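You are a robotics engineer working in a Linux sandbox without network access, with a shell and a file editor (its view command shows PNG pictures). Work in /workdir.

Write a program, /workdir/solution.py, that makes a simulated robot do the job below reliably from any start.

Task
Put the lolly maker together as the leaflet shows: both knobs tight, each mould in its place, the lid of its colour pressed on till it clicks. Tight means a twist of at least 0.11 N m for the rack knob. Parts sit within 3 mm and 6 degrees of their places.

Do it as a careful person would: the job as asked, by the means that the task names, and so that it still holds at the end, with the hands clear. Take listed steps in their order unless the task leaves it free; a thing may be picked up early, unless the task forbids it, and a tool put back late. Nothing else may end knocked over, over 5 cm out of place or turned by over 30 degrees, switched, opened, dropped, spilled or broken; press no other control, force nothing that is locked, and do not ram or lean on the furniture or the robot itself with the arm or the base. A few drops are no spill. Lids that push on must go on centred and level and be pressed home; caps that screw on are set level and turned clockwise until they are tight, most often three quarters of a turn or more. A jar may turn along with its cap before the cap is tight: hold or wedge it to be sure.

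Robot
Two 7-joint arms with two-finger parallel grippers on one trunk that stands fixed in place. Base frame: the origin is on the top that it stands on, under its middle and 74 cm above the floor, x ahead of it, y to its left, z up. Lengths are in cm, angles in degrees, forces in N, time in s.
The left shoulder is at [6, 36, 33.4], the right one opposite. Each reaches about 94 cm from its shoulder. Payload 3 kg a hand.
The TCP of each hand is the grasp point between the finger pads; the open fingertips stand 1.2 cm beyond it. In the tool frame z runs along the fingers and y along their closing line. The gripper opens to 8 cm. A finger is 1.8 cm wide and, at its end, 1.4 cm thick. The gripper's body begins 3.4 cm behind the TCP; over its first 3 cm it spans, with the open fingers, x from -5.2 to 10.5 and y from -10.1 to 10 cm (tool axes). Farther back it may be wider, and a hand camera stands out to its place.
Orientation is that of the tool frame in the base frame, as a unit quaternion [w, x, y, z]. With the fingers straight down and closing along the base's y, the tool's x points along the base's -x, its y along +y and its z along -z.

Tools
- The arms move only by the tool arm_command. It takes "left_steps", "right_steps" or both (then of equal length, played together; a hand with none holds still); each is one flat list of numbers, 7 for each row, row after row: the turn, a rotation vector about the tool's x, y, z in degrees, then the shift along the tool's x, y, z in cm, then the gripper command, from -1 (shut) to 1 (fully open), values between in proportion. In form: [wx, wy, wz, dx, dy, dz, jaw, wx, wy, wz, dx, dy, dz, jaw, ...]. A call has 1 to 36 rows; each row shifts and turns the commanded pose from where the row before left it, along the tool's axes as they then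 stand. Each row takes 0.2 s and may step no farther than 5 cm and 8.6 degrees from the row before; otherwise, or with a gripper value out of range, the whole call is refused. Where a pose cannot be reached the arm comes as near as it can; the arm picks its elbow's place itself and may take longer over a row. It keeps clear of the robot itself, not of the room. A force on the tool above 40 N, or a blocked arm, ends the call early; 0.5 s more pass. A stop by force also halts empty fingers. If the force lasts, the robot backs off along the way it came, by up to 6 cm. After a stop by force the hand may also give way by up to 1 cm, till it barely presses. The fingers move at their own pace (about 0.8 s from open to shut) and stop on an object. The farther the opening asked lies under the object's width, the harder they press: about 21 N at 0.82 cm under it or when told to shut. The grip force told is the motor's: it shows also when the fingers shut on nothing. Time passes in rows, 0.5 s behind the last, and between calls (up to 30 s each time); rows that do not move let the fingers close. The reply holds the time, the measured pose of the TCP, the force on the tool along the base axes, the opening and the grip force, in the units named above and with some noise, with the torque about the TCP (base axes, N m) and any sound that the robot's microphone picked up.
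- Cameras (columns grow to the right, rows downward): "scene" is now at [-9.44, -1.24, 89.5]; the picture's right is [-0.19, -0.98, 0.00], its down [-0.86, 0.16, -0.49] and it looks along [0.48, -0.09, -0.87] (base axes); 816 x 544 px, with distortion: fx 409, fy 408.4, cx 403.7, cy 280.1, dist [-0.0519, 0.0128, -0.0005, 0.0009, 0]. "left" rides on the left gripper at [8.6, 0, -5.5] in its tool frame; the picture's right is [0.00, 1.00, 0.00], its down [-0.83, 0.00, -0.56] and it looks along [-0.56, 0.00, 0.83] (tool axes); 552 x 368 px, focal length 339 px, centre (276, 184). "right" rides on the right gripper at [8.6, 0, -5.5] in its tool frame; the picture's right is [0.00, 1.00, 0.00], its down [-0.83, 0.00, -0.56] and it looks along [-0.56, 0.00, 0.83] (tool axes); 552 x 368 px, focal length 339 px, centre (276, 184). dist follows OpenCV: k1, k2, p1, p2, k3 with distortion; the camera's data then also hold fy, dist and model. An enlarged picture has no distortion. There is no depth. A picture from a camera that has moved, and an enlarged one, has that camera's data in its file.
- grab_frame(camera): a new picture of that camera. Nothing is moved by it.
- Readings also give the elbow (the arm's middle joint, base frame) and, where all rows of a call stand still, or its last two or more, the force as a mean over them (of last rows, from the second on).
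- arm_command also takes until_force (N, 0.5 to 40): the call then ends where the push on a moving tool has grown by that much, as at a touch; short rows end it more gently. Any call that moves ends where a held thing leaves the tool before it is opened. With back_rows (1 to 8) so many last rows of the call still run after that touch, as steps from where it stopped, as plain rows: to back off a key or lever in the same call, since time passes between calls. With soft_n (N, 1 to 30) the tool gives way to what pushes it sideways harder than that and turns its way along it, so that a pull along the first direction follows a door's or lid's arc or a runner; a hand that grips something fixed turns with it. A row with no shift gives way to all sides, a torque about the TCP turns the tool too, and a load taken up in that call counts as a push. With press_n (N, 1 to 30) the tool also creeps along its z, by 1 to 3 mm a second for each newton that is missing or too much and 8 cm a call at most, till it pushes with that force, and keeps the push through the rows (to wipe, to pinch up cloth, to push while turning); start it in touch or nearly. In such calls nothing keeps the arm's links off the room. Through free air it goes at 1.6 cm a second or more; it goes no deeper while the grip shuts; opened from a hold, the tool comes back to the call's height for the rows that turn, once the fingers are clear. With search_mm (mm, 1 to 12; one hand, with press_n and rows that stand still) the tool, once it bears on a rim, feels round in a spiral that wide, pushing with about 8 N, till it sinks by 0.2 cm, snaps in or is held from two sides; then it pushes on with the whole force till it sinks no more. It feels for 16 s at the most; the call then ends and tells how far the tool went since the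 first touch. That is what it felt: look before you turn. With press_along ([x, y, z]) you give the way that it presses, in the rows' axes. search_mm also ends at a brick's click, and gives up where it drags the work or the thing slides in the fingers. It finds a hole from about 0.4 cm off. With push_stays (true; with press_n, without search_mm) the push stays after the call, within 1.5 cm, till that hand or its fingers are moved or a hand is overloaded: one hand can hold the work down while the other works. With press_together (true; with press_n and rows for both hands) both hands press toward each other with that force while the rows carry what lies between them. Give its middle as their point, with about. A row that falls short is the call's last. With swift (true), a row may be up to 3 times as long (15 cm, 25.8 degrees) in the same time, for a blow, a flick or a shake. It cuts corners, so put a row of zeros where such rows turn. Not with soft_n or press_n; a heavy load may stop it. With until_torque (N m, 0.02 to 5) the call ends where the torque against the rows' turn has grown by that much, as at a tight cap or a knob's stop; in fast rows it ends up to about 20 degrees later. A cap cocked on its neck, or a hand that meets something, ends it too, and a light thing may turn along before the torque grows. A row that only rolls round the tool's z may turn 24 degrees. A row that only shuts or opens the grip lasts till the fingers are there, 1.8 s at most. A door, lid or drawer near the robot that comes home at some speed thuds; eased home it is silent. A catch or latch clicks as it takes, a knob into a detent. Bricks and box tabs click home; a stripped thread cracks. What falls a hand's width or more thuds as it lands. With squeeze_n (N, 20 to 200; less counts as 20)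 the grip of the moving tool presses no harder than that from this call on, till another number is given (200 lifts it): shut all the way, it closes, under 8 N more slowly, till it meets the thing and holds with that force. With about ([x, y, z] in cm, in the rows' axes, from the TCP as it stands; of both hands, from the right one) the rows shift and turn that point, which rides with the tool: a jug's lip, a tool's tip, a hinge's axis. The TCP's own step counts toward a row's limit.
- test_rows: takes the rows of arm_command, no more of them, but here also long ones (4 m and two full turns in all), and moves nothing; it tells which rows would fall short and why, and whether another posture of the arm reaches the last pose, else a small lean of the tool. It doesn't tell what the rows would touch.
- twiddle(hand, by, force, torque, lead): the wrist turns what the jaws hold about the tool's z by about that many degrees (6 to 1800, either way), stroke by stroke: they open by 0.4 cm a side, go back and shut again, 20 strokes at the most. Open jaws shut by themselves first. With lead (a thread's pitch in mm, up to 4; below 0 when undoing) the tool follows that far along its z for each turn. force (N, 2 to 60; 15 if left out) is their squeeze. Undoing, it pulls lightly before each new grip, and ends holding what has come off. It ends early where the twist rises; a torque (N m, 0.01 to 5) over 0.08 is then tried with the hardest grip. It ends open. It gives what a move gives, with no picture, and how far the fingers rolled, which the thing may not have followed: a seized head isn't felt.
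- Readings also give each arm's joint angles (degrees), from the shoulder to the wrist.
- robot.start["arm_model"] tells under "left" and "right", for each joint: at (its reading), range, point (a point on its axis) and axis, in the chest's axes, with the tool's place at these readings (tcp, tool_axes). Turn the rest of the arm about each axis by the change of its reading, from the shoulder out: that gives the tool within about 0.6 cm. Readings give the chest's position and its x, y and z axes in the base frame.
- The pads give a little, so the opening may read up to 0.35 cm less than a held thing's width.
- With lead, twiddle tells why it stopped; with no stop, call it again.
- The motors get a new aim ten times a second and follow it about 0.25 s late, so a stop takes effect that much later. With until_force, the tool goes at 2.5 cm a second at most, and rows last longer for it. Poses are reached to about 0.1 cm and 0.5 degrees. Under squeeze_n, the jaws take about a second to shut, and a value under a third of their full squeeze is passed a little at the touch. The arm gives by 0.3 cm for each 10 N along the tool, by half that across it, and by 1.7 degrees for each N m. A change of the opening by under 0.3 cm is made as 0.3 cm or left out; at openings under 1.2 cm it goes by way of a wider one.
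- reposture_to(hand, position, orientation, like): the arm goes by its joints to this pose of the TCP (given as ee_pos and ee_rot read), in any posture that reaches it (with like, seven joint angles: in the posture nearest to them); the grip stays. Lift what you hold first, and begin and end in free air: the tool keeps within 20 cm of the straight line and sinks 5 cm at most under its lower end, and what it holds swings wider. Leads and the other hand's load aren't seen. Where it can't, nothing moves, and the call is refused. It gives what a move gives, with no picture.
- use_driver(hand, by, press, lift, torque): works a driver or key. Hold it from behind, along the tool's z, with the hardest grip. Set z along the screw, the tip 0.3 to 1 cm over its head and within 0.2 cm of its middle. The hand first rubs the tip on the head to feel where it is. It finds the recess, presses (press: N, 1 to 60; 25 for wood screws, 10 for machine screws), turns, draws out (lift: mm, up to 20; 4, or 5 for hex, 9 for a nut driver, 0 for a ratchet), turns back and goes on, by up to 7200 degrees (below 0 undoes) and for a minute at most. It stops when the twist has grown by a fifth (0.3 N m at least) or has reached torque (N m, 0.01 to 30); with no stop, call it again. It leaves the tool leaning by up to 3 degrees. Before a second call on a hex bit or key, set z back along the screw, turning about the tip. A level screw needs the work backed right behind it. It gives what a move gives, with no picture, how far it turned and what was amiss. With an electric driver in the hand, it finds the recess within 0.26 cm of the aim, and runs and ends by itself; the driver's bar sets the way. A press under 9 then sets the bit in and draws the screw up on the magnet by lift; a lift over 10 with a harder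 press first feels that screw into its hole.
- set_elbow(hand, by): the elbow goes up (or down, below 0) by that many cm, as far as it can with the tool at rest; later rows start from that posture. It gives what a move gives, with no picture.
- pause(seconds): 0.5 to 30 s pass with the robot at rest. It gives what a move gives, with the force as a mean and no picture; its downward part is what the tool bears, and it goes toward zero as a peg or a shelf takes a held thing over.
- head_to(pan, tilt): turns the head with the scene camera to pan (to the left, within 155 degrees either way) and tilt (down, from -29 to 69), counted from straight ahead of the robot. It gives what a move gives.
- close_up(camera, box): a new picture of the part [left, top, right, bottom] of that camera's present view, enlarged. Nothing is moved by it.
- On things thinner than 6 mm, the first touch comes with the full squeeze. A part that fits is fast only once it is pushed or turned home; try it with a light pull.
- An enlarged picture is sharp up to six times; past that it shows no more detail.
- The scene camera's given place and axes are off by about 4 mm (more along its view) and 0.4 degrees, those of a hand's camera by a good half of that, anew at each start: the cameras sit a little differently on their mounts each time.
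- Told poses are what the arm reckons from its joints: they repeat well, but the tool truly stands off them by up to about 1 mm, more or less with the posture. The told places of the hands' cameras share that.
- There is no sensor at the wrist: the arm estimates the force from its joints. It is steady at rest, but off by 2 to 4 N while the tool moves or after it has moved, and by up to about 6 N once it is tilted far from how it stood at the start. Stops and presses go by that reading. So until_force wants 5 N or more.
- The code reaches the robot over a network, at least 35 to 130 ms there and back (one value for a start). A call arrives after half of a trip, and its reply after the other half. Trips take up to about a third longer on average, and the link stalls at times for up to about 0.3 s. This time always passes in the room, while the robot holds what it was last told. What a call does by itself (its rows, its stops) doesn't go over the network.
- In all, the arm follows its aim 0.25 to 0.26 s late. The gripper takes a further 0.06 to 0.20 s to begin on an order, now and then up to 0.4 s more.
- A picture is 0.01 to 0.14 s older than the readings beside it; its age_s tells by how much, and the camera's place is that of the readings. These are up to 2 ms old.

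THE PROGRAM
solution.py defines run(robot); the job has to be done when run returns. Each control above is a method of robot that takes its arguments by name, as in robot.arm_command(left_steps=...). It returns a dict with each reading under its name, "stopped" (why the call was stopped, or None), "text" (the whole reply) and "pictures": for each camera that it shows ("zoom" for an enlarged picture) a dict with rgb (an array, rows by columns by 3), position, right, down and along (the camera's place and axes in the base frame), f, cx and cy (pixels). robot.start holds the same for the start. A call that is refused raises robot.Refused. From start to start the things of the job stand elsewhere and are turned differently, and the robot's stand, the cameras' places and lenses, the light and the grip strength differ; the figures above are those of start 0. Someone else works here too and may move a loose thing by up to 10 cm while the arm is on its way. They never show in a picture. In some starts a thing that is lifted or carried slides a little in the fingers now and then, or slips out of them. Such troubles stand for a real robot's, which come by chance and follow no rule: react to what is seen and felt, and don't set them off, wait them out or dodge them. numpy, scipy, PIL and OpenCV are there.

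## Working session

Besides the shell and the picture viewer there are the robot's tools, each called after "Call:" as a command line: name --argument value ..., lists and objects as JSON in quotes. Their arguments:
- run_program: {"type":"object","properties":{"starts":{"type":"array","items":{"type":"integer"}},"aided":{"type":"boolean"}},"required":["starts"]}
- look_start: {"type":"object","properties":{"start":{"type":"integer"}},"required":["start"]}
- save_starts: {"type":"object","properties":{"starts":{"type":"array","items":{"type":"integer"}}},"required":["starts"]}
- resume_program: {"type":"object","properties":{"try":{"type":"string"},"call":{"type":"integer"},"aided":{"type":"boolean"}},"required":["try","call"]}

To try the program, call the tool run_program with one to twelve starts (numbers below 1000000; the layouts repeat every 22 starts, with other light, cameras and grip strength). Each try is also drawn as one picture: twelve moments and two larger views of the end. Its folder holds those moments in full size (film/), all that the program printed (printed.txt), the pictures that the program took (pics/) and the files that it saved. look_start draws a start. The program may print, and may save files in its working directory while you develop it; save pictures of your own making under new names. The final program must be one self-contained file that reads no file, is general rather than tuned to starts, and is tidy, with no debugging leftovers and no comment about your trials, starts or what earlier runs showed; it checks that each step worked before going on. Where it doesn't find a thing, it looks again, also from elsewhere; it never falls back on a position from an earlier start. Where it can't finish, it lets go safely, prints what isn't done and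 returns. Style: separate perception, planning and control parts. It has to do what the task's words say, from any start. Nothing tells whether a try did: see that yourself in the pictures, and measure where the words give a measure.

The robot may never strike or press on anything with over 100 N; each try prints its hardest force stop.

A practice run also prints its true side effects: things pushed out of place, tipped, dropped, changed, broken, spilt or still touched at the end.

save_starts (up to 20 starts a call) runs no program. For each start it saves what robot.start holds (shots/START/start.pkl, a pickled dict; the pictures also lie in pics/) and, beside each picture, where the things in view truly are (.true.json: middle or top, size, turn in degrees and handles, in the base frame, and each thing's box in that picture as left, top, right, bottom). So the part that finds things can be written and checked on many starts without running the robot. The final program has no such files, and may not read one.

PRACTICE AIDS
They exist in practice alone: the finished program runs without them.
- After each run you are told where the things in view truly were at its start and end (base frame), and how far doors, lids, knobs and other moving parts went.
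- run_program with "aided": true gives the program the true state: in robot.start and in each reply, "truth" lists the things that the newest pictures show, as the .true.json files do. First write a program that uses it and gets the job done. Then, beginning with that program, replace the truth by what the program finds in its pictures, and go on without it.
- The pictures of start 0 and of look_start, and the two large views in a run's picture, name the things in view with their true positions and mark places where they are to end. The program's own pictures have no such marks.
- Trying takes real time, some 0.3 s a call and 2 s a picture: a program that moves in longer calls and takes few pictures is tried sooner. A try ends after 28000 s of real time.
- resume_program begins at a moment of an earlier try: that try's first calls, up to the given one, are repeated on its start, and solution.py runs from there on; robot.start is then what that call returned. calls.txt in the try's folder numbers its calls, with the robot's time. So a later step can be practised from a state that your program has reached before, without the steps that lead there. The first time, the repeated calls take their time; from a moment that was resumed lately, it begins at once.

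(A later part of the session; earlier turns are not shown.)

Call:
run_program --starts '[284,269,270,271,272,273,274]' --aided false

```text
start 284: the program ran to its end; ended at 1769 s after 1292 calls; force stops 0; side effects: none; picture: runs/056_start284/film.png
truly, at the start (base frame, cm): lolly stand middle [42.4, 6.4, 3.0], turned 61.0 degrees; mould rack middle [19.4, -14.7, 2.2], turned 52.0 degrees; red lolly mould middle [26.1, -21.6, 4.1], turned 52.0 degrees; yellow lolly mould middle [58.3, -6.2, 3.3], turned 53.0 degrees; green lolly mould middle [33.0, -27.6, 4.1], turned -122.0 degrees; green lolly mould middle [39.2, -14.9, 4.1], turned -137.0 degrees; red lolly mould middle [51.4, -20.9, 3.3], turned -52.0 degrees; yellow lolly mould middle [30.6, -15.9, 4.1], turned 52.0 degrees; rack knob middle [82.0, 12.9, 0.8], turned 109.0 degrees; rack knob middle [90.4, 18.6, 0.8], turned -105.0 degrees; red lolly lid middle [71.4, 22.6, 5.5], turned 45.0 degrees; yellow lolly lid middle [63.3, 18.0, 5.4], turned -139.0 degrees; green lolly lid middle [71.4, 33.2, 5.5], turned 45.0 degrees; green lolly lid middle [83.5, 32.7, 2.2], turned -68.0 degrees; red lolly lid middle [66.1, 27.9, 5.5], turned 45.0 degrees; yellow lolly lid middle [76.7, 27.9, 5.5], turned 45.0 degrees
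truly, at the end (base frame, cm): lolly stand middle [42.2, 6.0, 3.0], turned 59.0 degrees; mould rack middle [42.2, 6.0, 4.4], turned 59.0 degrees; red lolly mould middle [44.7, 4.6, 4.1], turned 58.0 degrees; yellow lolly mould middle [39.8, 7.6, 4.1], turned 86.0 degrees; green lolly mould middle [41.9, -0.3, 4.1], turned 151.0 degrees; green lolly mould middle [42.7, 12.3, 4.1], turned -108.0 degrees; red lolly mould middle [36.8, 2.6, 4.1], turned 54.0 degrees; yellow lolly mould middle [47.5, 9.4, 4.1], turned -127.0 degrees; rack knob middle [36.6, -3.2, 5.5], turned -122.0 degrees; rack knob middle [47.7, 15.3, 5.5], turned 59.0 degrees; red lolly lid middle [44.7, 4.6, 6.7], turned 34.0 degrees; yellow lolly lid middle [47.5, 9.4, 6.7], turned 179.0 degrees; green lolly lid middle [41.9, -0.3, 6.7], turned -3.0 degrees; green lolly lid middle [42.7, 12.3, 6.7], turned 6.0 degrees; red lolly lid middle [36.8, 2.6, 6.7], turned -69.0 degrees; yellow lolly lid middle [39.8, 7.6, 6.7], turned 11.0 degrees
Trouble with the yellow mould at the back middle: the right hand has missed the yellow mould.
Trouble with the green lid at the back right: the green lid slipped out of the left hand.
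Trouble with the green lid at the back right: the green lid slipped out of the left hand.
Trouble with the yellow lid at the front right: the yellow lid is not where it was.
Trouble with the yellow lid at the front right: the yellow lid is not where it was.
Trouble with the yellow lid at the front right: the left hand has missed the yellow lid.
The lolly maker is put together.

start 269: the program ran to its end; ended at 1364 s after 1078 calls; force stops 0; side effects: none; picture: runs/056_start269/film.png
truly, at the start (base frame, cm): lolly stand middle [44.1, 1.1, 3.0], turned 45.0 degrees; mould rack middle [22.3, -17.3, 2.2], turned 45.0 degrees; red lolly mould middle [28.1, -24.9, 4.1], turned 45.0 degrees; yellow lolly mould middle [58.9, -8.6, 3.3], turned 178.0 degrees; green lolly mould middle [23.4, -41.1, 3.3], turned -85.0 degrees; green lolly mould middle [46.8, -16.5, 3.3], turned 168.0 degrees; red lolly mould middle [25.0, -32.6, 4.1], turned -69.0 degrees; yellow lolly mould middle [22.8, -2.4, 3.3], turned 111.0 degrees; rack knob middle [79.9, 11.5, 1.1], turned 107.0 degrees; rack knob middle [73.3, 6.3, 1.6], turned 68.0 degrees; red lolly lid middle [71.4, 22.6, 5.5], turned 45.0 degrees; yellow lolly lid middle [67.9, -3.8, 2.3], turned -78.0 degrees; green lolly lid middle [71.4, 33.2, 5.5], turned 45.0 degrees; green lolly lid middle [66.1, 49.2, 2.3], turned -127.0 degrees; red lolly lid middle [66.1, 27.9, 5.5], turned 45.0 degrees; yellow lolly lid middle [76.7, 27.9, 5.5], turned 45.0 degrees
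truly, at the end (base frame, cm): lolly stand middle [44.2, 1.3, 3.0], turned 44.0 degrees; mould rack middle [44.1, 1.3, 4.4], turned 44.0 degrees; red lolly mould middle [38.2, -0.5, 4.1], turned -4.0 degrees; yellow lolly mould middle [42.2, 3.4, 4.1], turned -137.0 degrees; green lolly mould middle [42.2, -4.7, 4.1], turned -77.0 degrees; green lolly mould middle [46.2, 7.2, 4.1], turned -80.0 degrees; red lolly mould middle [46.2, -0.9, 4.1], turned -109.0 degrees; yellow lolly mould middle [50.3, 3.0, 4.1], turned 175.0 degrees; rack knob middle [52.0, 8.7, 5.5], turned -139.0 degrees; rack knob middle [36.4, -6.2, 5.5], turned -137.0 degrees; red lolly lid middle [46.2, -0.9, 6.7], turned -5.0 degrees; yellow lolly lid middle [50.3, 3.0, 6.7], turned -135.0 degrees; green lolly lid middle [46.2, 7.2, 6.7], turned 9.0 degrees; green lolly lid middle [42.2, -4.7, 6.7], turned -5.0 degrees; red lolly lid middle [38.2, -0.5, 6.7], turned -29.0 degrees; yellow lolly lid middle [42.2, 3.4, 6.7], turned 36.0 degrees
Trouble with the right knob: the knob slipped out of the left hand.
The lolly maker is put together.

start 270: the program ran to its end; ended at 1467 s after 1098 calls; force stops 0; side effects: none; picture: runs/056_start270/film.png
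truly, at the start (base frame, cm): lolly stand middle [46.5, 1.6, 3.0], turned 56.0 degrees; mould rack middle [22.3, -17.3, 2.2], turned 45.0 degrees; red lolly mould middle [30.2, -22.7, 4.1], turned 170.0 degrees; yellow lolly mould middle [36.8, -25.3, 4.1], turned -129.0 degrees; green lolly mould middle [18.7, -39.8, 3.3], turned 10.0 degrees; green lolly mould middle [52.5, -9.3, 3.3], turned 54.0 degrees; red lolly mould middle [39.0, -31.0, 3.3], turned -134.0 degrees; yellow lolly mould middle [48.6, -16.4, 3.3], turned 70.0 degrees; rack knob middle [86.5, 31.6, 0.8], turned -36.0 degrees; rack knob middle [69.1, -1.4, 0.8], turned 21.0 degrees; red lolly lid middle [74.0, 19.4, 3.1], turned 24.0 degrees; yellow lolly lid middle [81.9, 9.8, 2.3], turned -75.0 degrees; green lolly lid middle [71.4, 33.2, 5.5], turned 45.0 degrees; green lolly lid middle [65.5, 41.7, 2.3], turned 75.0 degrees; red lolly lid middle [66.1, 27.9, 5.5], turned 45.0 degrees; yellow lolly lid middle [76.7, 27.9, 5.5], turned 45.0 degrees
truly, at the end (base frame, cm): lolly stand middle [47.0, 1.7, 3.0], turned 55.0 degrees; mould rack middle [47.0, 1.7, 4.4], turned 54.0 degrees; red lolly mould middle [41.4, -1.3, 4.1], turned 166.0 degrees; yellow lolly mould middle [52.7, 4.5, 4.1], turned -92.0 degrees; green lolly mould middle [46.2, -4.5, 4.1], turned 6.0 degrees; green lolly mould middle [48.0, 7.8, 4.1], turned 69.0 degrees; red lolly mould middle [49.5, 0.0, 4.1], turned -129.0 degrees; yellow lolly mould middle [44.6, 3.3, 4.1], turned 110.0 degrees; rack knob middle [53.2, 10.5, 5.5], turned -22.0 degrees; rack knob middle [40.7, -7.1, 5.5], turned -63.0 degrees; red lolly lid middle [49.5, 0.0, 6.7], turned -103.0 degrees; yellow lolly lid middle [52.7, 4.5, 6.7],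 turned 105.0 degrees; green lolly lid middle [48.0, 7.8, 6.7], turned 13.0 degrees; green lolly lid middle [46.2, -4.5, 6.7], turned -94.0 degrees; red lolly lid middle [41.4, -1.3, 6.7], turned -122.0 degrees; yellow lolly lid middle [44.6, 3.3, 6.7], turned 51.0 degrees
The lolly maker is put together.

start 271: the program ran to its end; ended at 1450 s after 1111 calls; force stops 0; side effects: none; picture: runs/056_start271/film.png
truly, at the start (base frame, cm): lolly stand middle [40.9, 3.8, 3.0], turned 45.0 degrees; mould rack middle [22.3, -17.3, 2.2], turned 45.0 degrees; red lolly mould middle [28.1, -24.9, 4.1], turned 45.0 degrees; yellow lolly mould middle [55.2, -4.0, 3.3], turned 87.0 degrees; green lolly mould middle [17.9, -42.8, 1.5], turned 74.0 degrees; green lolly mould middle [50.7, -15.0, 3.3], turned -180.0 degrees; red lolly mould middle [29.5, -39.6, 3.3], turned 79.0 degrees; yellow lolly mould middle [44.5, -30.0, 1.5], turned -122.0 degrees; rack knob middle [62.7, -7.2, 0.8], turned 6.0 degrees; rack knob middle [85.8, 17.1, 1.0], turned 150.0 degrees; red lolly lid middle [74.6, 19.6, 3.1], turned -150.0 degrees; yellow lolly lid middle [68.4, 13.0, 3.1], turned 166.0 degrees; green lolly lid middle [71.4, 33.2, 5.5], turned 45.0 degrees; green lolly lid middle [66.5, 48.2, 1.7], turned -61.0 degrees; red lolly lid middle [66.1, 27.9, 5.5], turned 45.0 degrees; yellow lolly lid middle [76.7, 27.9, 5.5], turned 45.0 degrees
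truly, at the end (base frame, cm): lolly stand middle [40.9, 4.3, 3.0], turned 44.0 degrees; mould rack middle [41.0, 4.3, 4.4], turned 44.0 degrees; red lolly mould middle [35.0, 2.5, 4.1], turned -3.0 degrees; yellow lolly mould middle [38.9, 6.4, 4.1], turned 123.0 degrees; green lolly mould middle [39.0, -1.6, 4.1], turned -177.0 degrees; green lolly mould middle [43.0, 10.3, 4.1], turned -144.0 degrees; red lolly mould middle [43.0, 2.3, 4.1], turned 66.0 degrees; yellow lolly mould middle [47.0, 6.1, 4.1], turned -155.0 degrees; rack knob middle [33.1, -3.2, 5.5], turned 2.0 degrees; rack knob middle [48.7, 11.7, 5.5], turned -17.0 degrees; red lolly lid middle [43.0, 2.3, 6.7], turned 17.0 degrees; yellow lolly lid middle [47.0, 6.1, 6.7], turned -16.0 degrees; green lolly lid middle [43.0, 10.3, 6.7], turned 10.0 degrees; green lolly lid middle [39.0, -1.6, 6.7], turned 67.0 degrees; red lolly lid middle [35.0, 2.5, 6.7], turned -93.0 degrees; yellow lolly lid middle [38.9, 6.4, 6.7], turned 12.0 degrees
The lolly maker is put together.

start 272: the program ran to its end; ended at 1317 s after 1024 calls; force stops 0; side effects: none; picture: runs/056_start272/film.png
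truly, at the start (base frame, cm): lolly stand middle [42.7, 6.2, 3.0], turned 66.0 degrees; mould rack middle [20.1, -13.2, 2.2], turned 46.0 degrees; red lolly mould middle [28.9, -17.8, 4.1], turned -167.0 degrees; yellow lolly mould middle [38.4, -17.2, 4.1], turned 46.0 degrees; green lolly mould middle [41.1, -28.7, 3.3], turned -157.0 degrees; green lolly mould middle [52.0, -10.5, 3.3], turned -155.0 degrees; red lolly mould middle [25.7, -30.3, 4.1], turned 168.0 degrees; yellow lolly mould middle [46.7, -21.8, 3.3], turned 173.0 degrees; rack knob middle [86.8, 21.1, 1.6], turned 87.0 degrees; rack knob middle [80.2, 13.2, 1.6], turned 16.0 degrees; red lolly lid middle [71.4, 22.6, 5.5], turned 45.0 degrees; yellow lolly lid middle [61.5, -8.0, 2.3], turned 107.0 degrees; green lolly lid middle [71.4, 33.2, 5.5], turned 45.0 degrees; green lolly lid middle [62.2, 12.5, 3.1], turned -91.0 degrees; red lolly lid middle [66.1, 27.9, 5.5], turned 45.0 degrees; yellow lolly lid middle [76.7, 27.9, 5.5], turned 45.0 degrees
truly, at the end (base frame, cm): lolly stand middle [41.2, 6.5, 3.0], turned 58.0 degrees; mould rack middle [41.3, 6.4, 4.4], turned 58.0 degrees; red lolly mould middle [35.9, 3.2, 4.1], turned 166.0 degrees; yellow lolly mould middle [46.7, 9.7, 4.1], turned 167.0 degrees; green lolly mould middle [40.8, 0.2, 4.1], turned 31.0 degrees; green lolly mould middle [41.8, 12.7, 4.1], turned -115.0 degrees; red lolly mould middle [43.8, 4.9, 4.1], turned 123.0 degrees; yellow lolly mould middle [38.8, 8.0, 4.1], turned -39.0 degrees; rack knob middle [46.9, 15.6, 5.5], turned -179.0 degrees; rack knob middle [35.5, -2.7, 5.5], turned 166.0 degrees; red lolly lid middle [43.8, 4.9, 6.7], turned 0.0 degrees; yellow lolly lid middle [46.7, 9.7, 6.7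], turned 137.0 degrees; green lolly lid middle [41.8, 12.7, 6.7], turned 9.0 degrees; green lolly lid middle [40.8, 0.2, 6.7], turned 40.0 degrees; red lolly lid middle [35.9, 3.2, 6.7], turned -52.0 degrees; yellow lolly lid middle [38.8, 8.0, 6.7], turned 10.0 degrees
Trouble with the green mould at the front left: the green mould is not where it was.
The lolly maker is put together.

start 273: the program ran to its end; ended at 1423 s after 1079 calls; force stops 0; side effects: none; picture: runs/056_start273/film.png
truly, at the start (base frame, cm): lolly stand middle [42.8, 5.0, 3.0], turned 63.0 degrees; mould rack middle [18.1, -16.7, 2.2], turned 56.0 degrees; red lolly mould middle [25.3, -23.1, 4.1], turned 56.0 degrees; yellow lolly mould middle [43.6, -17.4, 3.3], turned 85.0 degrees; green lolly mould middle [41.7, -31.3, 3.3], turned 177.0 degrees; green lolly mould middle [53.9, -14.5, 3.3], turned -129.0 degrees; red lolly mould middle [24.5, -37.2, 4.1], turned 150.0 degrees; yellow lolly mould middle [64.0, 0.5, 3.3], turned 173.0 degrees; rack knob middle [84.7, 13.7, 0.8], turned -160.0 degrees; rack knob middle [86.3, 20.3, 1.6], turned 70.0 degrees; red lolly lid middle [76.0, 21.3, 3.1], turned 32.0 degrees; yellow lolly lid middle [73.5, 10.4, 3.1], turned 24.0 degrees; green lolly lid middle [71.4, 33.2, 5.5], turned 45.0 degrees; green lolly lid middle [77.1, 40.4, 2.3], turned 61.0 degrees; red lolly lid middle [66.1, 27.9, 5.5], turned 45.0 degrees; yellow lolly lid middle [76.7, 27.9, 5.5], turned 45.0 degrees
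truly, at the end (base frame, cm): lolly stand middle [42.7, 5.2, 3.0], turned 62.0 degrees; mould rack middle [42.8, 5.2, 4.4], turned 62.0 degrees; red lolly mould middle [37.6, 1.6, 4.1], turned 35.0 degrees; yellow lolly mould middle [47.8, 8.8, 4.1], turned -144.0 degrees; green lolly mould middle [42.7, -1.0, 4.1], turned -81.0 degrees; green lolly mould middle [42.7, 11.5, 4.1], turned -87.0 degrees; red lolly mould middle [45.3, 3.9, 4.1], turned 120.0 degrees; yellow lolly mould middle [40.2, 6.6, 4.1], turned -162.0 degrees; rack knob middle [47.7, 14.8, 5.5], turned 7.0 degrees; rack knob middle [37.7, -4.3, 5.5], turned 152.0 degrees; red lolly lid middle [45.3, 3.9, 6.7], turned 89.0 degrees; yellow lolly lid middle [47.8, 8.8, 6.7], turned -7.0 degrees; green lolly lid middle [42.7, 11.5, 6.7], turned 4.0 degrees; green lolly lid middle [42.7, -1.0, 6.7], turned -25.0 degrees; red lolly lid middle [37.6, 1.6, 6.7], turned -80.0 degrees; yellow lolly lid middle [40.2, 6.6, 6.7], turned 20.0 degrees
The lolly maker is put together.

start 274: the program ran to its end; ended at 1348 s after 1042 calls; force stops 0; side effects: none; picture: runs/056_start274/film.png
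truly, at the start (base frame, cm): lolly stand middle [47.1, 2.4, 3.0], turned 45.0 degrees; mould rack middle [20.2, -16.5, 2.2], turned 50.0 degrees; red lolly mould middle [29.7, -19.3, 4.1], turned 61.0 degrees; yellow lolly mould middle [34.3, -14.8, 4.1], turned -132.0 degrees; green lolly mould middle [24.8, -37.7, 4.1], turned 99.0 degrees; green lolly mould middle [63.8, -0.8, 3.3], turned -144.0 degrees; red lolly mould middle [34.6, -36.1, 3.3], turned 1.0 degrees; yellow lolly mould middle [47.3, -13.4, 3.3], turned 93.0 degrees; rack knob middle [85.3, 28.2, 1.1], turned 75.0 degrees; rack knob middle [59.3, 25.7, 1.6], turned -130.0 degrees; red lolly lid middle [70.9, 22.2, 5.5], turned 44.0 degrees; yellow lolly lid middle [65.6, 39.3, 2.3], turned -105.0 degrees; green lolly lid middle [71.1, 32.8, 5.5], turned 44.0 degrees; green lolly lid middle [59.5, 33.8, 2.3], turned -143.0 degrees; red lolly lid middle [65.7, 27.6, 5.5], turned 44.0 degrees; yellow lolly lid middle [76.3, 27.5, 5.5], turned 44.0 degrees
truly, at the end (base frame, cm): lolly stand middle [47.1, 2.5, 3.0], turned 43.0 degrees; mould rack middle [47.1, 2.5, 4.4], turned 43.0 degrees; red lolly mould middle [41.1, 0.8, 4.1], turned 67.0 degrees; yellow lolly mould middle [53.1, 4.2, 4.1], turned -93.0 degrees; green lolly mould middle [45.0, -3.4, 4.1], turned 44.0 degrees; green lolly mould middle [49.2, 8.5, 4.1], turned -152.0 degrees; red lolly mould middle [49.1, 0.3, 4.1], turned 45.0 degrees; yellow lolly mould middle [45.2, 4.6, 4.1], turned 92.0 degrees; rack knob middle [39.2, -4.9, 5.5], turned 90.0 degrees; rack knob middle [55.0, 9.8, 5.5], turned 118.0 degrees; red lolly lid middle [49.1, 0.3, 6.7], turned -6.0 degrees; yellow lolly lid middle [53.1, 4.2, 6.7], turned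 -35.0 degrees; green lolly lid middle [49.2, 8.5, 6.7], turned 5.0 degrees; green lolly lid middle [45.0, -3.4, 6.7], turned -66.0 degrees; red lolly lid middle [41.1, 0.8, 6.7], turned -13.0 degrees; yellow lolly lid middle [45.2, 4.6, 6.7], turned 21.0 degrees
Trouble with the yellow mould at the front right: the yellow mould is not where it was.
The lolly maker is put together.
```

```bash
cd /workdir; cmp solution.py final_v4.py && echo same; cat chk.py
```

```text
same
import numpy as np,sys
SEATS={'R':[(-5.6,2.9),(0,-2.9)],'Y':[(0,2.9),(5.6,-2.9)],'G':[(5.6,2.9),(-5.6,-2.9)],'K':[(-10.8,0),(10.8,0)],'T':[(0,0)]}
for l in sys.stdin:
    if not l.strip(): continue
    n,*f=l.split(); x,y,a=map(float,f[0].split(',')); c,s=np.cos(np.radians(a)),np.sin(np.radians(a)); e={}
    for w in f[1:]:
        p=np.array([*map(float,w[1:].split(','))])-(x,y); p=np.array([c*p[0]+s*p[1],-s*p[0]+c*p[1]])
        e[w]=min(np.linalg.norm(p-q) for q in SEATS[w[0]])
    print(n,'worst mm',round(10*max(e.values()),1),max(e,key=e.get))
```

View /workdir/runs/056_start284/film.png

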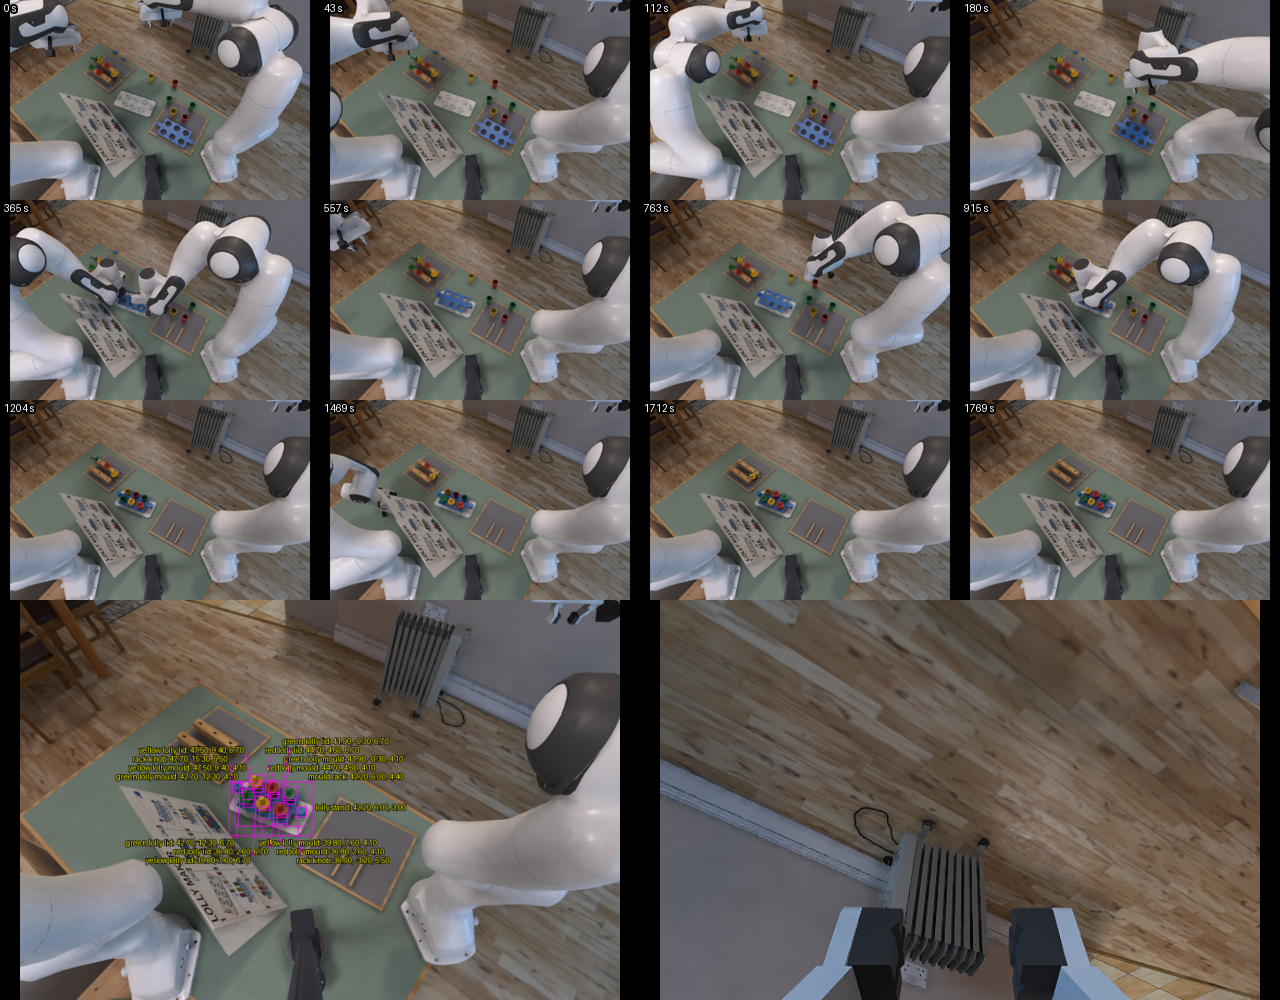

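```bash
cd /workdir; python chk.py <<'EOF'
284 42.2,6.0,59 T42.2,6.0 R44.7,4.6 Y39.8,7.6 G41.9,-0.3 G42.7,12.3 R36.8,2.6 Y47.5,9.4 K36.6,-3.2 K47.7,15.3
269 44.2,1.3,44 T44.1,1.3 R38.2,-0.5 Y42.2,3.4 G42.2,-4.7 G46.2,7.2 R46.2,-0.9 Y50.3,3.0 K52.0,8.7 K36.4,-6.2
270 47.0,1.7,55 T47.0,1.7 R41.4,-1.3 Y52.7,4.5 G46.2,-4.5 G48.0,7.8 R49.5,0.0 Y44.6,3.3 K53.2,10.5 K40.7,-7.1
271 40.9,4.3,44 T41.0,4.3 R35.0,2.5 Y38.9,6.4 G39.0,-1.6 G43.0,10.3 R43.0,2.3 Y47.0,6.1 K33.1,-3.2 K48.7,11.7
272 41.2,6.5,58 T41.3,6.4 R35.9,3.2 Y46.7,9.7 G40.8,0.2 G41.8,12.7 R43.8,4.9 Y38.8,8.0 K46.9,15.6 K35.5,-2.7
273 42.7,5.2,62 T42.8,5.2 R37.6,1.6 Y47.8,8.8 G42.7,-1.0 G42.7,11.5 R45.3,3.9 Y40.2,6.6 K47.7,14.8 K37.7,-4.3
274 47.1,2.5,43 T47.1,2.5 R41.1,0.8 Y53.1,4.2 G45.0,-3.4 G49.2,8.5 R49.1,0.3 Y45.2,4.6 K39.2,-4.9 K55.0,9.8
EOF
```

```text
284 worst mm 1.4 Y39.8,7.6
269 worst mm 1.2 Y50.3,3.0
270 worst mm 2.2 G48.0,7.8
271 worst mm 1.4 R35.0,2.5
272 worst mm 1.5 R35.9,3.2
273 worst mm 1.3 G42.7,-1.0
274 worst mm 0.8 R49.1,0.3
```

Call:
run_program --starts '[275,276,277,278,279,280,306]' --aided false

```text
start 275: the program ran to its end; ended at 1700 s after 1274 calls; force stops 0; side effects: none; picture: runs/057_start275/film.png
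truly, at the start (base frame, cm): lolly stand middle [43.8, 8.2, 3.0], turned 23.0 degrees; mould rack middle [22.3, -17.3, 2.2], turned 45.0 degrees; red lolly mould middle [29.0, -27.9, 4.1], turned -64.0 degrees; yellow lolly mould middle [24.5, -0.9, 3.3], turned 132.0 degrees; green lolly mould middle [18.5, -38.7, 1.5], turned 146.0 degrees; green lolly mould middle [44.3, -15.1, 3.3], turned -140.0 degrees; red lolly mould middle [28.4, -35.9, 4.1], turned -61.0 degrees; yellow lolly mould middle [55.1, -6.4, 3.3], turned -157.0 degrees; rack knob middle [81.3, 10.7, 0.8], turned -131.0 degrees; rack knob middle [69.0, -0.7, 0.8], turned 23.0 degrees; red lolly lid middle [71.4, 22.6, 5.5], turned 45.0 degrees; yellow lolly lid middle [70.3, 13.6, 3.1], turned 114.0 degrees; green lolly lid middle [71.4, 33.2, 5.5], turned 45.0 degrees; green lolly lid middle [78.8, 21.8, 3.1], turned 126.0 degrees; red lolly lid middle [66.1, 27.9, 5.5], turned 45.0 degrees; yellow lolly lid middle [76.7, 27.9, 5.5], turned 45.0 degrees
truly, at the end (base frame, cm): lolly stand middle [42.6, 7.1, 3.0], turned 19.0 degrees; mould rack middle [42.6, 7.1, 4.4], turned 19.0 degrees; red lolly mould middle [36.4, 8.1, 4.1], turned -76.0 degrees; yellow lolly mould middle [48.9, 6.1, 4.1], turned -70.0 degrees; green lolly mould middle [38.2, 2.5, 4.1], turned -95.0 degrees; green lolly mould middle [47.0, 11.6, 4.1], turned -26.0 degrees; red lolly mould middle [43.6, 4.3, 4.1], turned -106.0 degrees; yellow lolly mould middle [41.7, 9.8, 4.1], turned -149.0 degrees; rack knob middle [52.8, 10.5, 5.5], turned 115.0 degrees; rack knob middle [32.3, 3.6, 5.5], turned 113.0 degrees; red lolly lid middle [43.6, 4.3, 6.7], turned -33.0 degrees; yellow lolly lid middle [48.9, 6.1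, 6.7], turned -139.0 degrees; green lolly lid middle [47.0, 11.6, 6.7], turned 17.0 degrees; green lolly lid middle [38.2, 2.5, 6.7], turned -121.0 degrees; red lolly lid middle [36.4, 8.1, 6.7], turned -4.0 degrees; yellow lolly lid middle [41.7, 9.8, 6.7], turned 3.0 degrees
Trouble with the right knob: the stand is not where it was.
Trouble with the red mould at the back left: the red mould is not where it was.
Trouble with the green mould at the front left: the green mould slipped out of the right hand.
The lolly maker is put together.

start 276: the program ran to its end; ended at 1433 s after 1051 calls; force stops 0; side effects: none; picture: runs/057_start276/film.png
truly, at the start (base frame, cm): lolly stand middle [48.2, 4.9, 3.0], turned 45.0 degrees; mould rack middle [18.8, -16.2, 2.2], turned 47.0 degrees; red lolly mould middle [28.4, -21.3, 4.1], turned 121.0 degrees; yellow lolly mould middle [52.4, -8.7, 3.3], turned 28.0 degrees; green lolly mould middle [24.1, -38.8, 4.1], turned -34.0 degrees; green lolly mould middle [35.5, -25.0, 4.1], turned 144.0 degrees; red lolly mould middle [22.7, -29.7, 4.1], turned -113.0 degrees; yellow lolly mould middle [50.1, -16.2, 3.3], turned -108.0 degrees; rack knob middle [85.6, 24.7, 1.6], turned 29.0 degrees; rack knob middle [73.5, 10.3, 1.6], turned 163.0 degrees; red lolly lid middle [71.9, 22.0, 5.5], turned 41.0 degrees; yellow lolly lid middle [87.1, 18.4, 3.1], turned 92.0 degrees; green lolly lid middle [72.6, 32.6, 5.5], turned 41.0 degrees; green lolly lid middle [66.1, -5.1, 2.3], turned 20.0 degrees; red lolly lid middle [67.0, 27.6, 5.5], turned 41.0 degrees; yellow lolly lid middle [77.6, 27.0, 5.5], turned 41.0 degrees
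truly, at the end (base frame, cm): lolly stand middle [46.9, 5.2, 3.0], turned 38.0 degrees; mould rack middle [46.9, 5.2, 4.4], turned 38.0 degrees; red lolly mould middle [40.8, 4.0, 4.1], turned 128.0 degrees; yellow lolly mould middle [45.1, 7.6, 4.1], turned 50.0 degrees; green lolly mould middle [44.4, -0.5, 4.1], turned -72.0 degrees; green lolly mould middle [49.6, 10.9, 4.1], turned 124.0 degrees; red lolly mould middle [48.7, 3.0, 4.1], turned 179.0 degrees; yellow lolly mould middle [53.2, 6.4, 4.1], turned 6.0 degrees; rack knob middle [55.4, 11.8, 5.5], turned 117.0 degrees; rack knob middle [38.4, -1.5, 5.5], turned 128.0 degrees; red lolly lid middle [48.7, 3.0, 6.7], turned 13.0 degrees; yellow lolly lid middle [53.2, 6.4, 6.7], turned -135.0 degrees; green lolly lid middle [49.6, 10.9, 6.7], turned 6.0 degrees; green lolly lid middle [44.4, -0.5, 6.7], turned -2.0 degrees; red lolly lid middle [40.8, 4.0, 6.7], turned -53.0 degrees; yellow lolly lid middle [45.1, 7.6, 6.7], turned -1.0 degrees
The lolly maker is put together.

start 277: the program ran to its end; ended at 1540 s after 1153 calls; force stops 0; side effects: none; picture: runs/057_start277/film.png
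truly, at the start (base frame, cm): lolly stand middle [48.8, 1.4, 3.0], turned 59.0 degrees; mould rack middle [21.4, -15.6, 2.2], turned 48.0 degrees; red lolly mould middle [26.9, -25.3, 4.1], turned 44.0 degrees; yellow lolly mould middle [40.6, -15.6, 4.1], turned -130.0 degrees; green lolly mould middle [52.7, -16.8, 3.3], turned -69.0 degrees; green lolly mould middle [44.7, -24.1, 1.5], turned 63.0 degrees; red lolly mould middle [37.1, -35.3, 3.3], turned 121.0 degrees; yellow lolly mould middle [32.5, -17.4, 4.1], turned 48.0 degrees; rack knob middle [76.5, 36.7, 1.6], turned -95.0 degrees; rack knob middle [64.8, -5.5, 0.8], turned 22.0 degrees; red lolly lid middle [74.7, 18.8, 2.5], turned 39.0 degrees; yellow lolly lid middle [80.0, 18.4, 3.1], turned 158.0 degrees; green lolly lid middle [72.7, 29.8, 3.1], turned -147.0 degrees; green lolly lid middle [63.4, 15.3, 5.4], turned 160.0 degrees; red lolly lid middle [66.1, 28.9, 5.5], turned 41.0 degrees; yellow lolly lid middle [78.1, 26.4, 5.5], turned 78.0 degrees
truly, at the end (base frame, cm): lolly stand middle [49.6, 0.1, 3.0], turned 65.0 degrees; mould rack middle [49.7, 0.1, 4.4], turned 65.0 degrees; red lolly mould middle [44.7, -3.9, 4.1], turned 11.0 degrees; yellow lolly mould middle [47.0, 1.3, 4.1], turned -58.0 degrees; green lolly mould middle [49.4, 6.3, 4.1], turned -25.0 degrees; green lolly mould middle [49.9, -6.3, 4.1], turned 66.0 degrees; red lolly mould middle [52.3, -1.1, 4.1], turned 104.0 degrees; yellow lolly mould middle [54.7, 3.9, 4.1], turned 85.0 degrees; rack knob middle [45.1, -9.7, 5.5], turned 95.0 degrees; rack knob middle [54.1, 9.9, 5.5], turned -42.0 degrees; red lolly lid middle [52.3, -1.1, 6.7], turned 159.0 degrees; yellow lolly lid middle [54.7, 3.9, 6.7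], turned -142.0 degrees; green lolly lid middle [49.9, -6.3, 6.7], turned -143.0 degrees; green lolly lid middle [49.4, 6.3, 6.7], turned 141.0 degrees; red lolly lid middle [44.7, -3.9, 6.7], turned -67.0 degrees; yellow lolly lid middle [47.0, 1.3, 6.7], turned -25.0 degrees
Trouble with the right knob: the right hand has missed the knob.
The lolly maker is put together.

start 278: the program ran to its end; ended at 1604 s after 1213 calls; force stops 0; side effects: none; picture: runs/057_start278/film.png
truly, at the start (base frame, cm): lolly stand middle [46.5, 5.8, 3.0], turned 33.0 degrees; mould rack middle [22.4, -15.5, 2.2], turned 45.0 degrees; red lolly mould middle [26.6, -28.2, 4.1], turned -48.0 degrees; yellow lolly mould middle [49.7, -10.4, 3.3], turned -156.0 degrees; green lolly mould middle [19.5, -38.8, 1.5], turned 133.0 degrees; green lolly mould middle [42.0, -29.8, 1.5], turned 41.0 degrees; red lolly mould middle [38.6, -32.7, 1.5], turned 71.0 degrees; yellow lolly mould middle [41.7, -17.4, 4.1], turned -104.0 degrees; rack knob middle [66.0, 12.7, 1.6], turned 77.0 degrees; rack knob middle [80.6, 24.2, 1.6], turned 85.0 degrees; red lolly lid middle [74.0, 21.9, 5.4], turned 52.0 degrees; yellow lolly lid middle [78.9, 41.3, 1.8], turned -14.0 degrees; green lolly lid middle [71.4, 33.2, 5.5], turned 45.0 degrees; green lolly lid middle [63.2, 50.0, 2.3], turned 38.0 degrees; red lolly lid middle [66.1, 27.9, 5.5], turned 45.0 degrees; yellow lolly lid middle [76.7, 27.9, 5.5], turned 45.0 degrees
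truly, at the end (base frame, cm): lolly stand middle [46.4, 5.3, 3.0], turned 27.0 degrees; mould rack middle [46.5, 5.3, 4.4], turned 27.0 degrees; red lolly mould middle [40.2, 5.3, 4.1], turned -19.0 degrees; yellow lolly mould middle [45.1, 7.8, 4.1], turned -160.0 degrees; green lolly mould middle [42.9, 0.2, 4.1], turned 64.0 degrees; green lolly mould middle [50.2, 10.4, 4.1], turned -175.0 degrees; red lolly mould middle [47.9, 2.7, 4.1], turned 162.0 degrees; yellow lolly mould middle [52.8, 5.3, 4.1], turned -112.0 degrees; rack knob middle [56.0, 10.2, 5.5], turned -8.0 degrees; rack knob middle [36.8, 0.3, 5.5], turned 135.0 degrees; red lolly lid middle [47.9, 2.7, 6.7], turned -4.0 degrees; yellow lolly lid middle [52.8, 5.3, 6.7], turned 35.0 degrees; green lolly lid middle [50.2, 10.4, 6.7], turned 16.0 degrees; green lolly lid middle [42.9, 0.2, 6.7], turned 178.0 degrees; red lolly lid middle [40.2, 5.3, 6.7], turned -4.0 degrees; yellow lolly lid middle [45.1, 7.8, 6.7], turned -4.0 degrees
Trouble with the rack: the rack slipped out of the left hand.
Trouble with the rack: the rack slipped out of the left hand.
Trouble with the yellow mould at the back middle: the yellow mould is not where it was.
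The lolly maker is put together.

start 279: the program ran to its end; ended at 1327 s after 1043 calls; force stops 0; side effects: none; picture: runs/057_start279/film.png
truly, at the start (base frame, cm): lolly stand middle [46.3, 8.3, 3.0], turned 51.0 degrees; mould rack middle [18.7, -13.8, 2.2], turned 45.0 degrees; red lolly mould middle [26.3, -20.1, 4.1], turned -77.0 degrees; yellow lolly mould middle [46.5, -13.4, 3.3], turned 64.0 degrees; green lolly mould middle [11.9, -5.9, 3.3], turned -161.0 degrees; green lolly mould middle [35.9, -14.9, 4.1], turned -62.0 degrees; red lolly mould middle [33.1, -29.0, 3.3], turned 133.0 degrees; yellow lolly mould middle [39.0, -20.6, 4.1], turned 9.0 degrees; rack knob middle [59.9, 39.7, 0.8], turned 36.0 degrees; rack knob middle [71.9, 15.5, 1.6], turned 13.0 degrees; red lolly lid middle [68.8, 25.9, 5.5], turned 46.0 degrees; yellow lolly lid middle [54.6, 32.2, 2.3], turned 81.0 degrees; green lolly lid middle [68.7, 36.5, 5.5], turned 46.0 degrees; green lolly lid middle [79.9, 38.2, 2.3], turned 32.0 degrees; red lolly lid middle [63.5, 31.1, 5.5], turned 46.0 degrees; yellow lolly lid middle [74.1, 31.3, 5.5], turned 46.0 degrees
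truly, at the end (base frame, cm): lolly stand middle [46.4, 8.4, 3.0], turned 48.0 degrees; mould rack middle [46.5, 8.4, 4.4], turned 48.0 degrees; red lolly mould middle [40.6, 6.2, 4.1], turned -61.0 degrees; yellow lolly mould middle [44.4, 10.4, 4.1], turned 103.0 degrees; green lolly mould middle [44.9, 2.3, 4.1], turned -117.0 degrees; green lolly mould middle [48.1, 14.5, 4.1], turned -52.0 degrees; red lolly mould middle [48.7, 6.5, 4.1], turned -175.0 degrees; yellow lolly mould middle [52.4, 10.7, 4.1], turned 141.0 degrees; rack knob middle [53.7, 16.4, 5.5], turned -127.0 degrees; rack knob middle [39.2, 0.4, 5.5], turned 177.0 degrees; red lolly lid middle [40.6, 6.2, 6.7], turned -19.0 degrees; yellow lolly lid middle [52.4, 10.7, 6.7], turned -111.0 degrees; green lolly lid middle [48.1, 14.5, 6.7], turned 10.0 degrees; green lolly lid middle [44.9, 2.3, 6.7], turned -10.0 degrees; red lolly lid middle [48.7, 6.5, 6.7], turned 1.0 degrees; yellow lolly lid middle [44.4, 10.4, 6.7], turned 9.0 degrees
The lolly maker is put together.

start 280: the program ran to its end; ended at 1304 s after 1015 calls; force stops 0; side effects: none; picture: runs/057_start280/film.png
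truly, at the start (base frame, cm): lolly stand middle [44.0, 7.7, 3.0], turned 51.0 degrees; mould rack middle [20.3, -15.4, 2.2], turned 35.0 degrees; red lolly mould middle [24.8, -23.9, 4.1], turned 35.0 degrees; yellow lolly mould middle [60.7, -4.9, 3.3], turned -135.0 degrees; green lolly mould middle [39.9, -31.1, 3.3], turned 133.0 degrees; green lolly mould middle [51.2, -7.2, 3.3], turned -82.0 degrees; red lolly mould middle [19.9, -33.5, 4.1], turned 105.0 degrees; yellow lolly mould middle [49.8, -17.0, 3.3], turned -115.0 degrees; rack knob middle [84.8, 15.3, 0.8], turned -172.0 degrees; rack knob middle [54.1, 28.1, 0.8], turned 111.0 degrees; red lolly lid middle [71.4, 22.6, 5.5], turned 45.0 degrees; yellow lolly lid middle [61.6, 37.1, 2.3], turned 143.0 degrees; green lolly lid middle [71.4, 33.2, 5.5], turned 45.0 degrees; green lolly lid middle [82.8, 10.0, 2.3], turned -11.0 degrees; red lolly lid middle [66.1, 27.9, 5.5], turned 45.0 degrees; yellow lolly lid middle [76.7, 27.9, 5.5], turned 45.0 degrees
truly, at the end (base frame, cm): lolly stand middle [43.6, 7.5, 3.0], turned 49.0 degrees; mould rack middle [43.6, 7.5, 4.4], turned 50.0 degrees; red lolly mould middle [37.8, 5.2, 4.1], turned 46.0 degrees; yellow lolly mould middle [41.3, 9.4, 4.1], turned -112.0 degrees; green lolly mould middle [42.2, 1.5, 4.1], turned 49.0 degrees; green lolly mould middle [45.1, 13.7, 4.1], turned -60.0 degrees; red lolly mould middle [45.8, 5.7, 4.1], turned 82.0 degrees; yellow lolly mould middle [49.4, 10.0, 4.1], turned -58.0 degrees; rack knob middle [50.6, 15.7, 5.5], turned -21.0 degrees; rack knob middle [36.6, -0.7, 5.5], turned -129.0 degrees; red lolly lid middle [37.8, 5.2, 6.7], turned -71.0 degrees; yellow lolly lid middle [49.4, 10.0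, 6.7], turned -129.0 degrees; green lolly lid middle [45.1, 13.7, 6.7], turned 11.0 degrees; green lolly lid middle [42.2, 1.5, 6.7], turned -104.0 degrees; red lolly lid middle [45.8, 5.7, 6.7], turned -13.0 degrees; yellow lolly lid middle [41.3, 9.4, 6.7], turned -3.0 degrees
The lolly maker is put together.

start 306: the program ran to its end; ended at 1672 s after 1248 calls; force stops 0; side effects: none; picture: runs/057_start306/film.png
truly, at the start (base frame, cm): lolly stand middle [42.4, 6.4, 3.0], turned 61.0 degrees; mould rack middle [19.4, -14.7, 2.2], turned 52.0 degrees; red lolly mould middle [26.1, -21.6, 4.1], turned 52.0 degrees; yellow lolly mould middle [58.3, -6.2, 3.3], turned 53.0 degrees; green lolly mould middle [33.0, -27.6, 4.1], turned -122.0 degrees; green lolly mould middle [39.2, -14.9, 4.1], turned -137.0 degrees; red lolly mould middle [51.4, -20.9, 3.3], turned -52.0 degrees; yellow lolly mould middle [30.6, -15.9, 4.1], turned 52.0 degrees; rack knob middle [82.0, 12.9, 0.8], turned 109.0 degrees; rack knob middle [90.4, 18.5, 0.8], turned -105.0 degrees; red lolly lid middle [71.4, 22.6, 5.5], turned 45.0 degrees; yellow lolly lid middle [63.3, 18.0, 5.4], turned -139.0 degrees; green lolly lid middle [71.4, 33.2, 5.5], turned 45.0 degrees; green lolly lid middle [83.5, 32.7, 2.2], turned -68.0 degrees; red lolly lid middle [66.1, 27.9, 5.5], turned 45.0 degrees; yellow lolly lid middle [76.7, 27.9, 5.5], turned 45.0 degrees
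truly, at the end (base frame, cm): lolly stand middle [42.6, 6.1, 3.0], turned 58.0 degrees; mould rack middle [42.6, 6.2, 4.4], turned 59.0 degrees; red lolly mould middle [45.1, 4.7, 4.1], turned 63.0 degrees; yellow lolly mould middle [40.1, 7.6, 4.1], turned -172.0 degrees; green lolly mould middle [42.2, -0.2, 4.1], turned -171.0 degrees; green lolly mould middle [43.1, 12.5, 4.1], turned -144.0 degrees; red lolly mould middle [37.3, 2.8, 4.1], turned 32.0 degrees; yellow lolly mould middle [48.0, 9.5, 4.1], turned -128.0 degrees; rack knob middle [37.0, -3.1, 5.5], turned -156.0 degrees; rack knob middle [48.3, 15.3, 5.5], turned -130.0 degrees; red lolly lid middle [45.1, 4.7, 6.7], turned -10.0 degrees; yellow lolly lid middle [62.5, 18.7, 4.5], turned -135.0 degrees; green lolly lid middle [43.1, 12.5, 6.7], turned 113.0 degrees; green lolly lid middle [42.2, -0.2, 6.7], turned -152.0 degrees; red lolly lid middle [37.3, 2.8, 6.7], turned -76.0 degrees; yellow lolly lid middle [40.1, 7.6, 6.7], turned 36.0 degrees
Trouble with the green lid at the back right: the lid does not go into its place.
Trouble with the yellow lid at the front right: the yellow lid is not where it was.
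Trouble with the yellow lid at the front right: the yellow lid is not where it was.
Trouble with the yellow lid at the front right: the left hand has missed the yellow lid.
Trouble with the yellow lid at the front right: the left hand has missed the yellow lid.
Trouble with the yellow lid at the front right: the left hand has missed the yellow lid.
Trouble with the yellow lid at the front right: the left hand has missed the yellow lid.
Trouble with the yellow lid at the front right: the left hand has missed the yellow lid.
Trouble with the yellow lid at the front right: the left hand has missed the yellow lid.
Trouble with the yellow lid at the front right: the left hand has missed the yellow lid.
Trouble with the yellow lid at the front right: the left hand has missed the yellow lid.
Trouble with the yellow lid at the front right: the left hand has missed the yellow lid.
Not done: the yellow lid at the front right.
```

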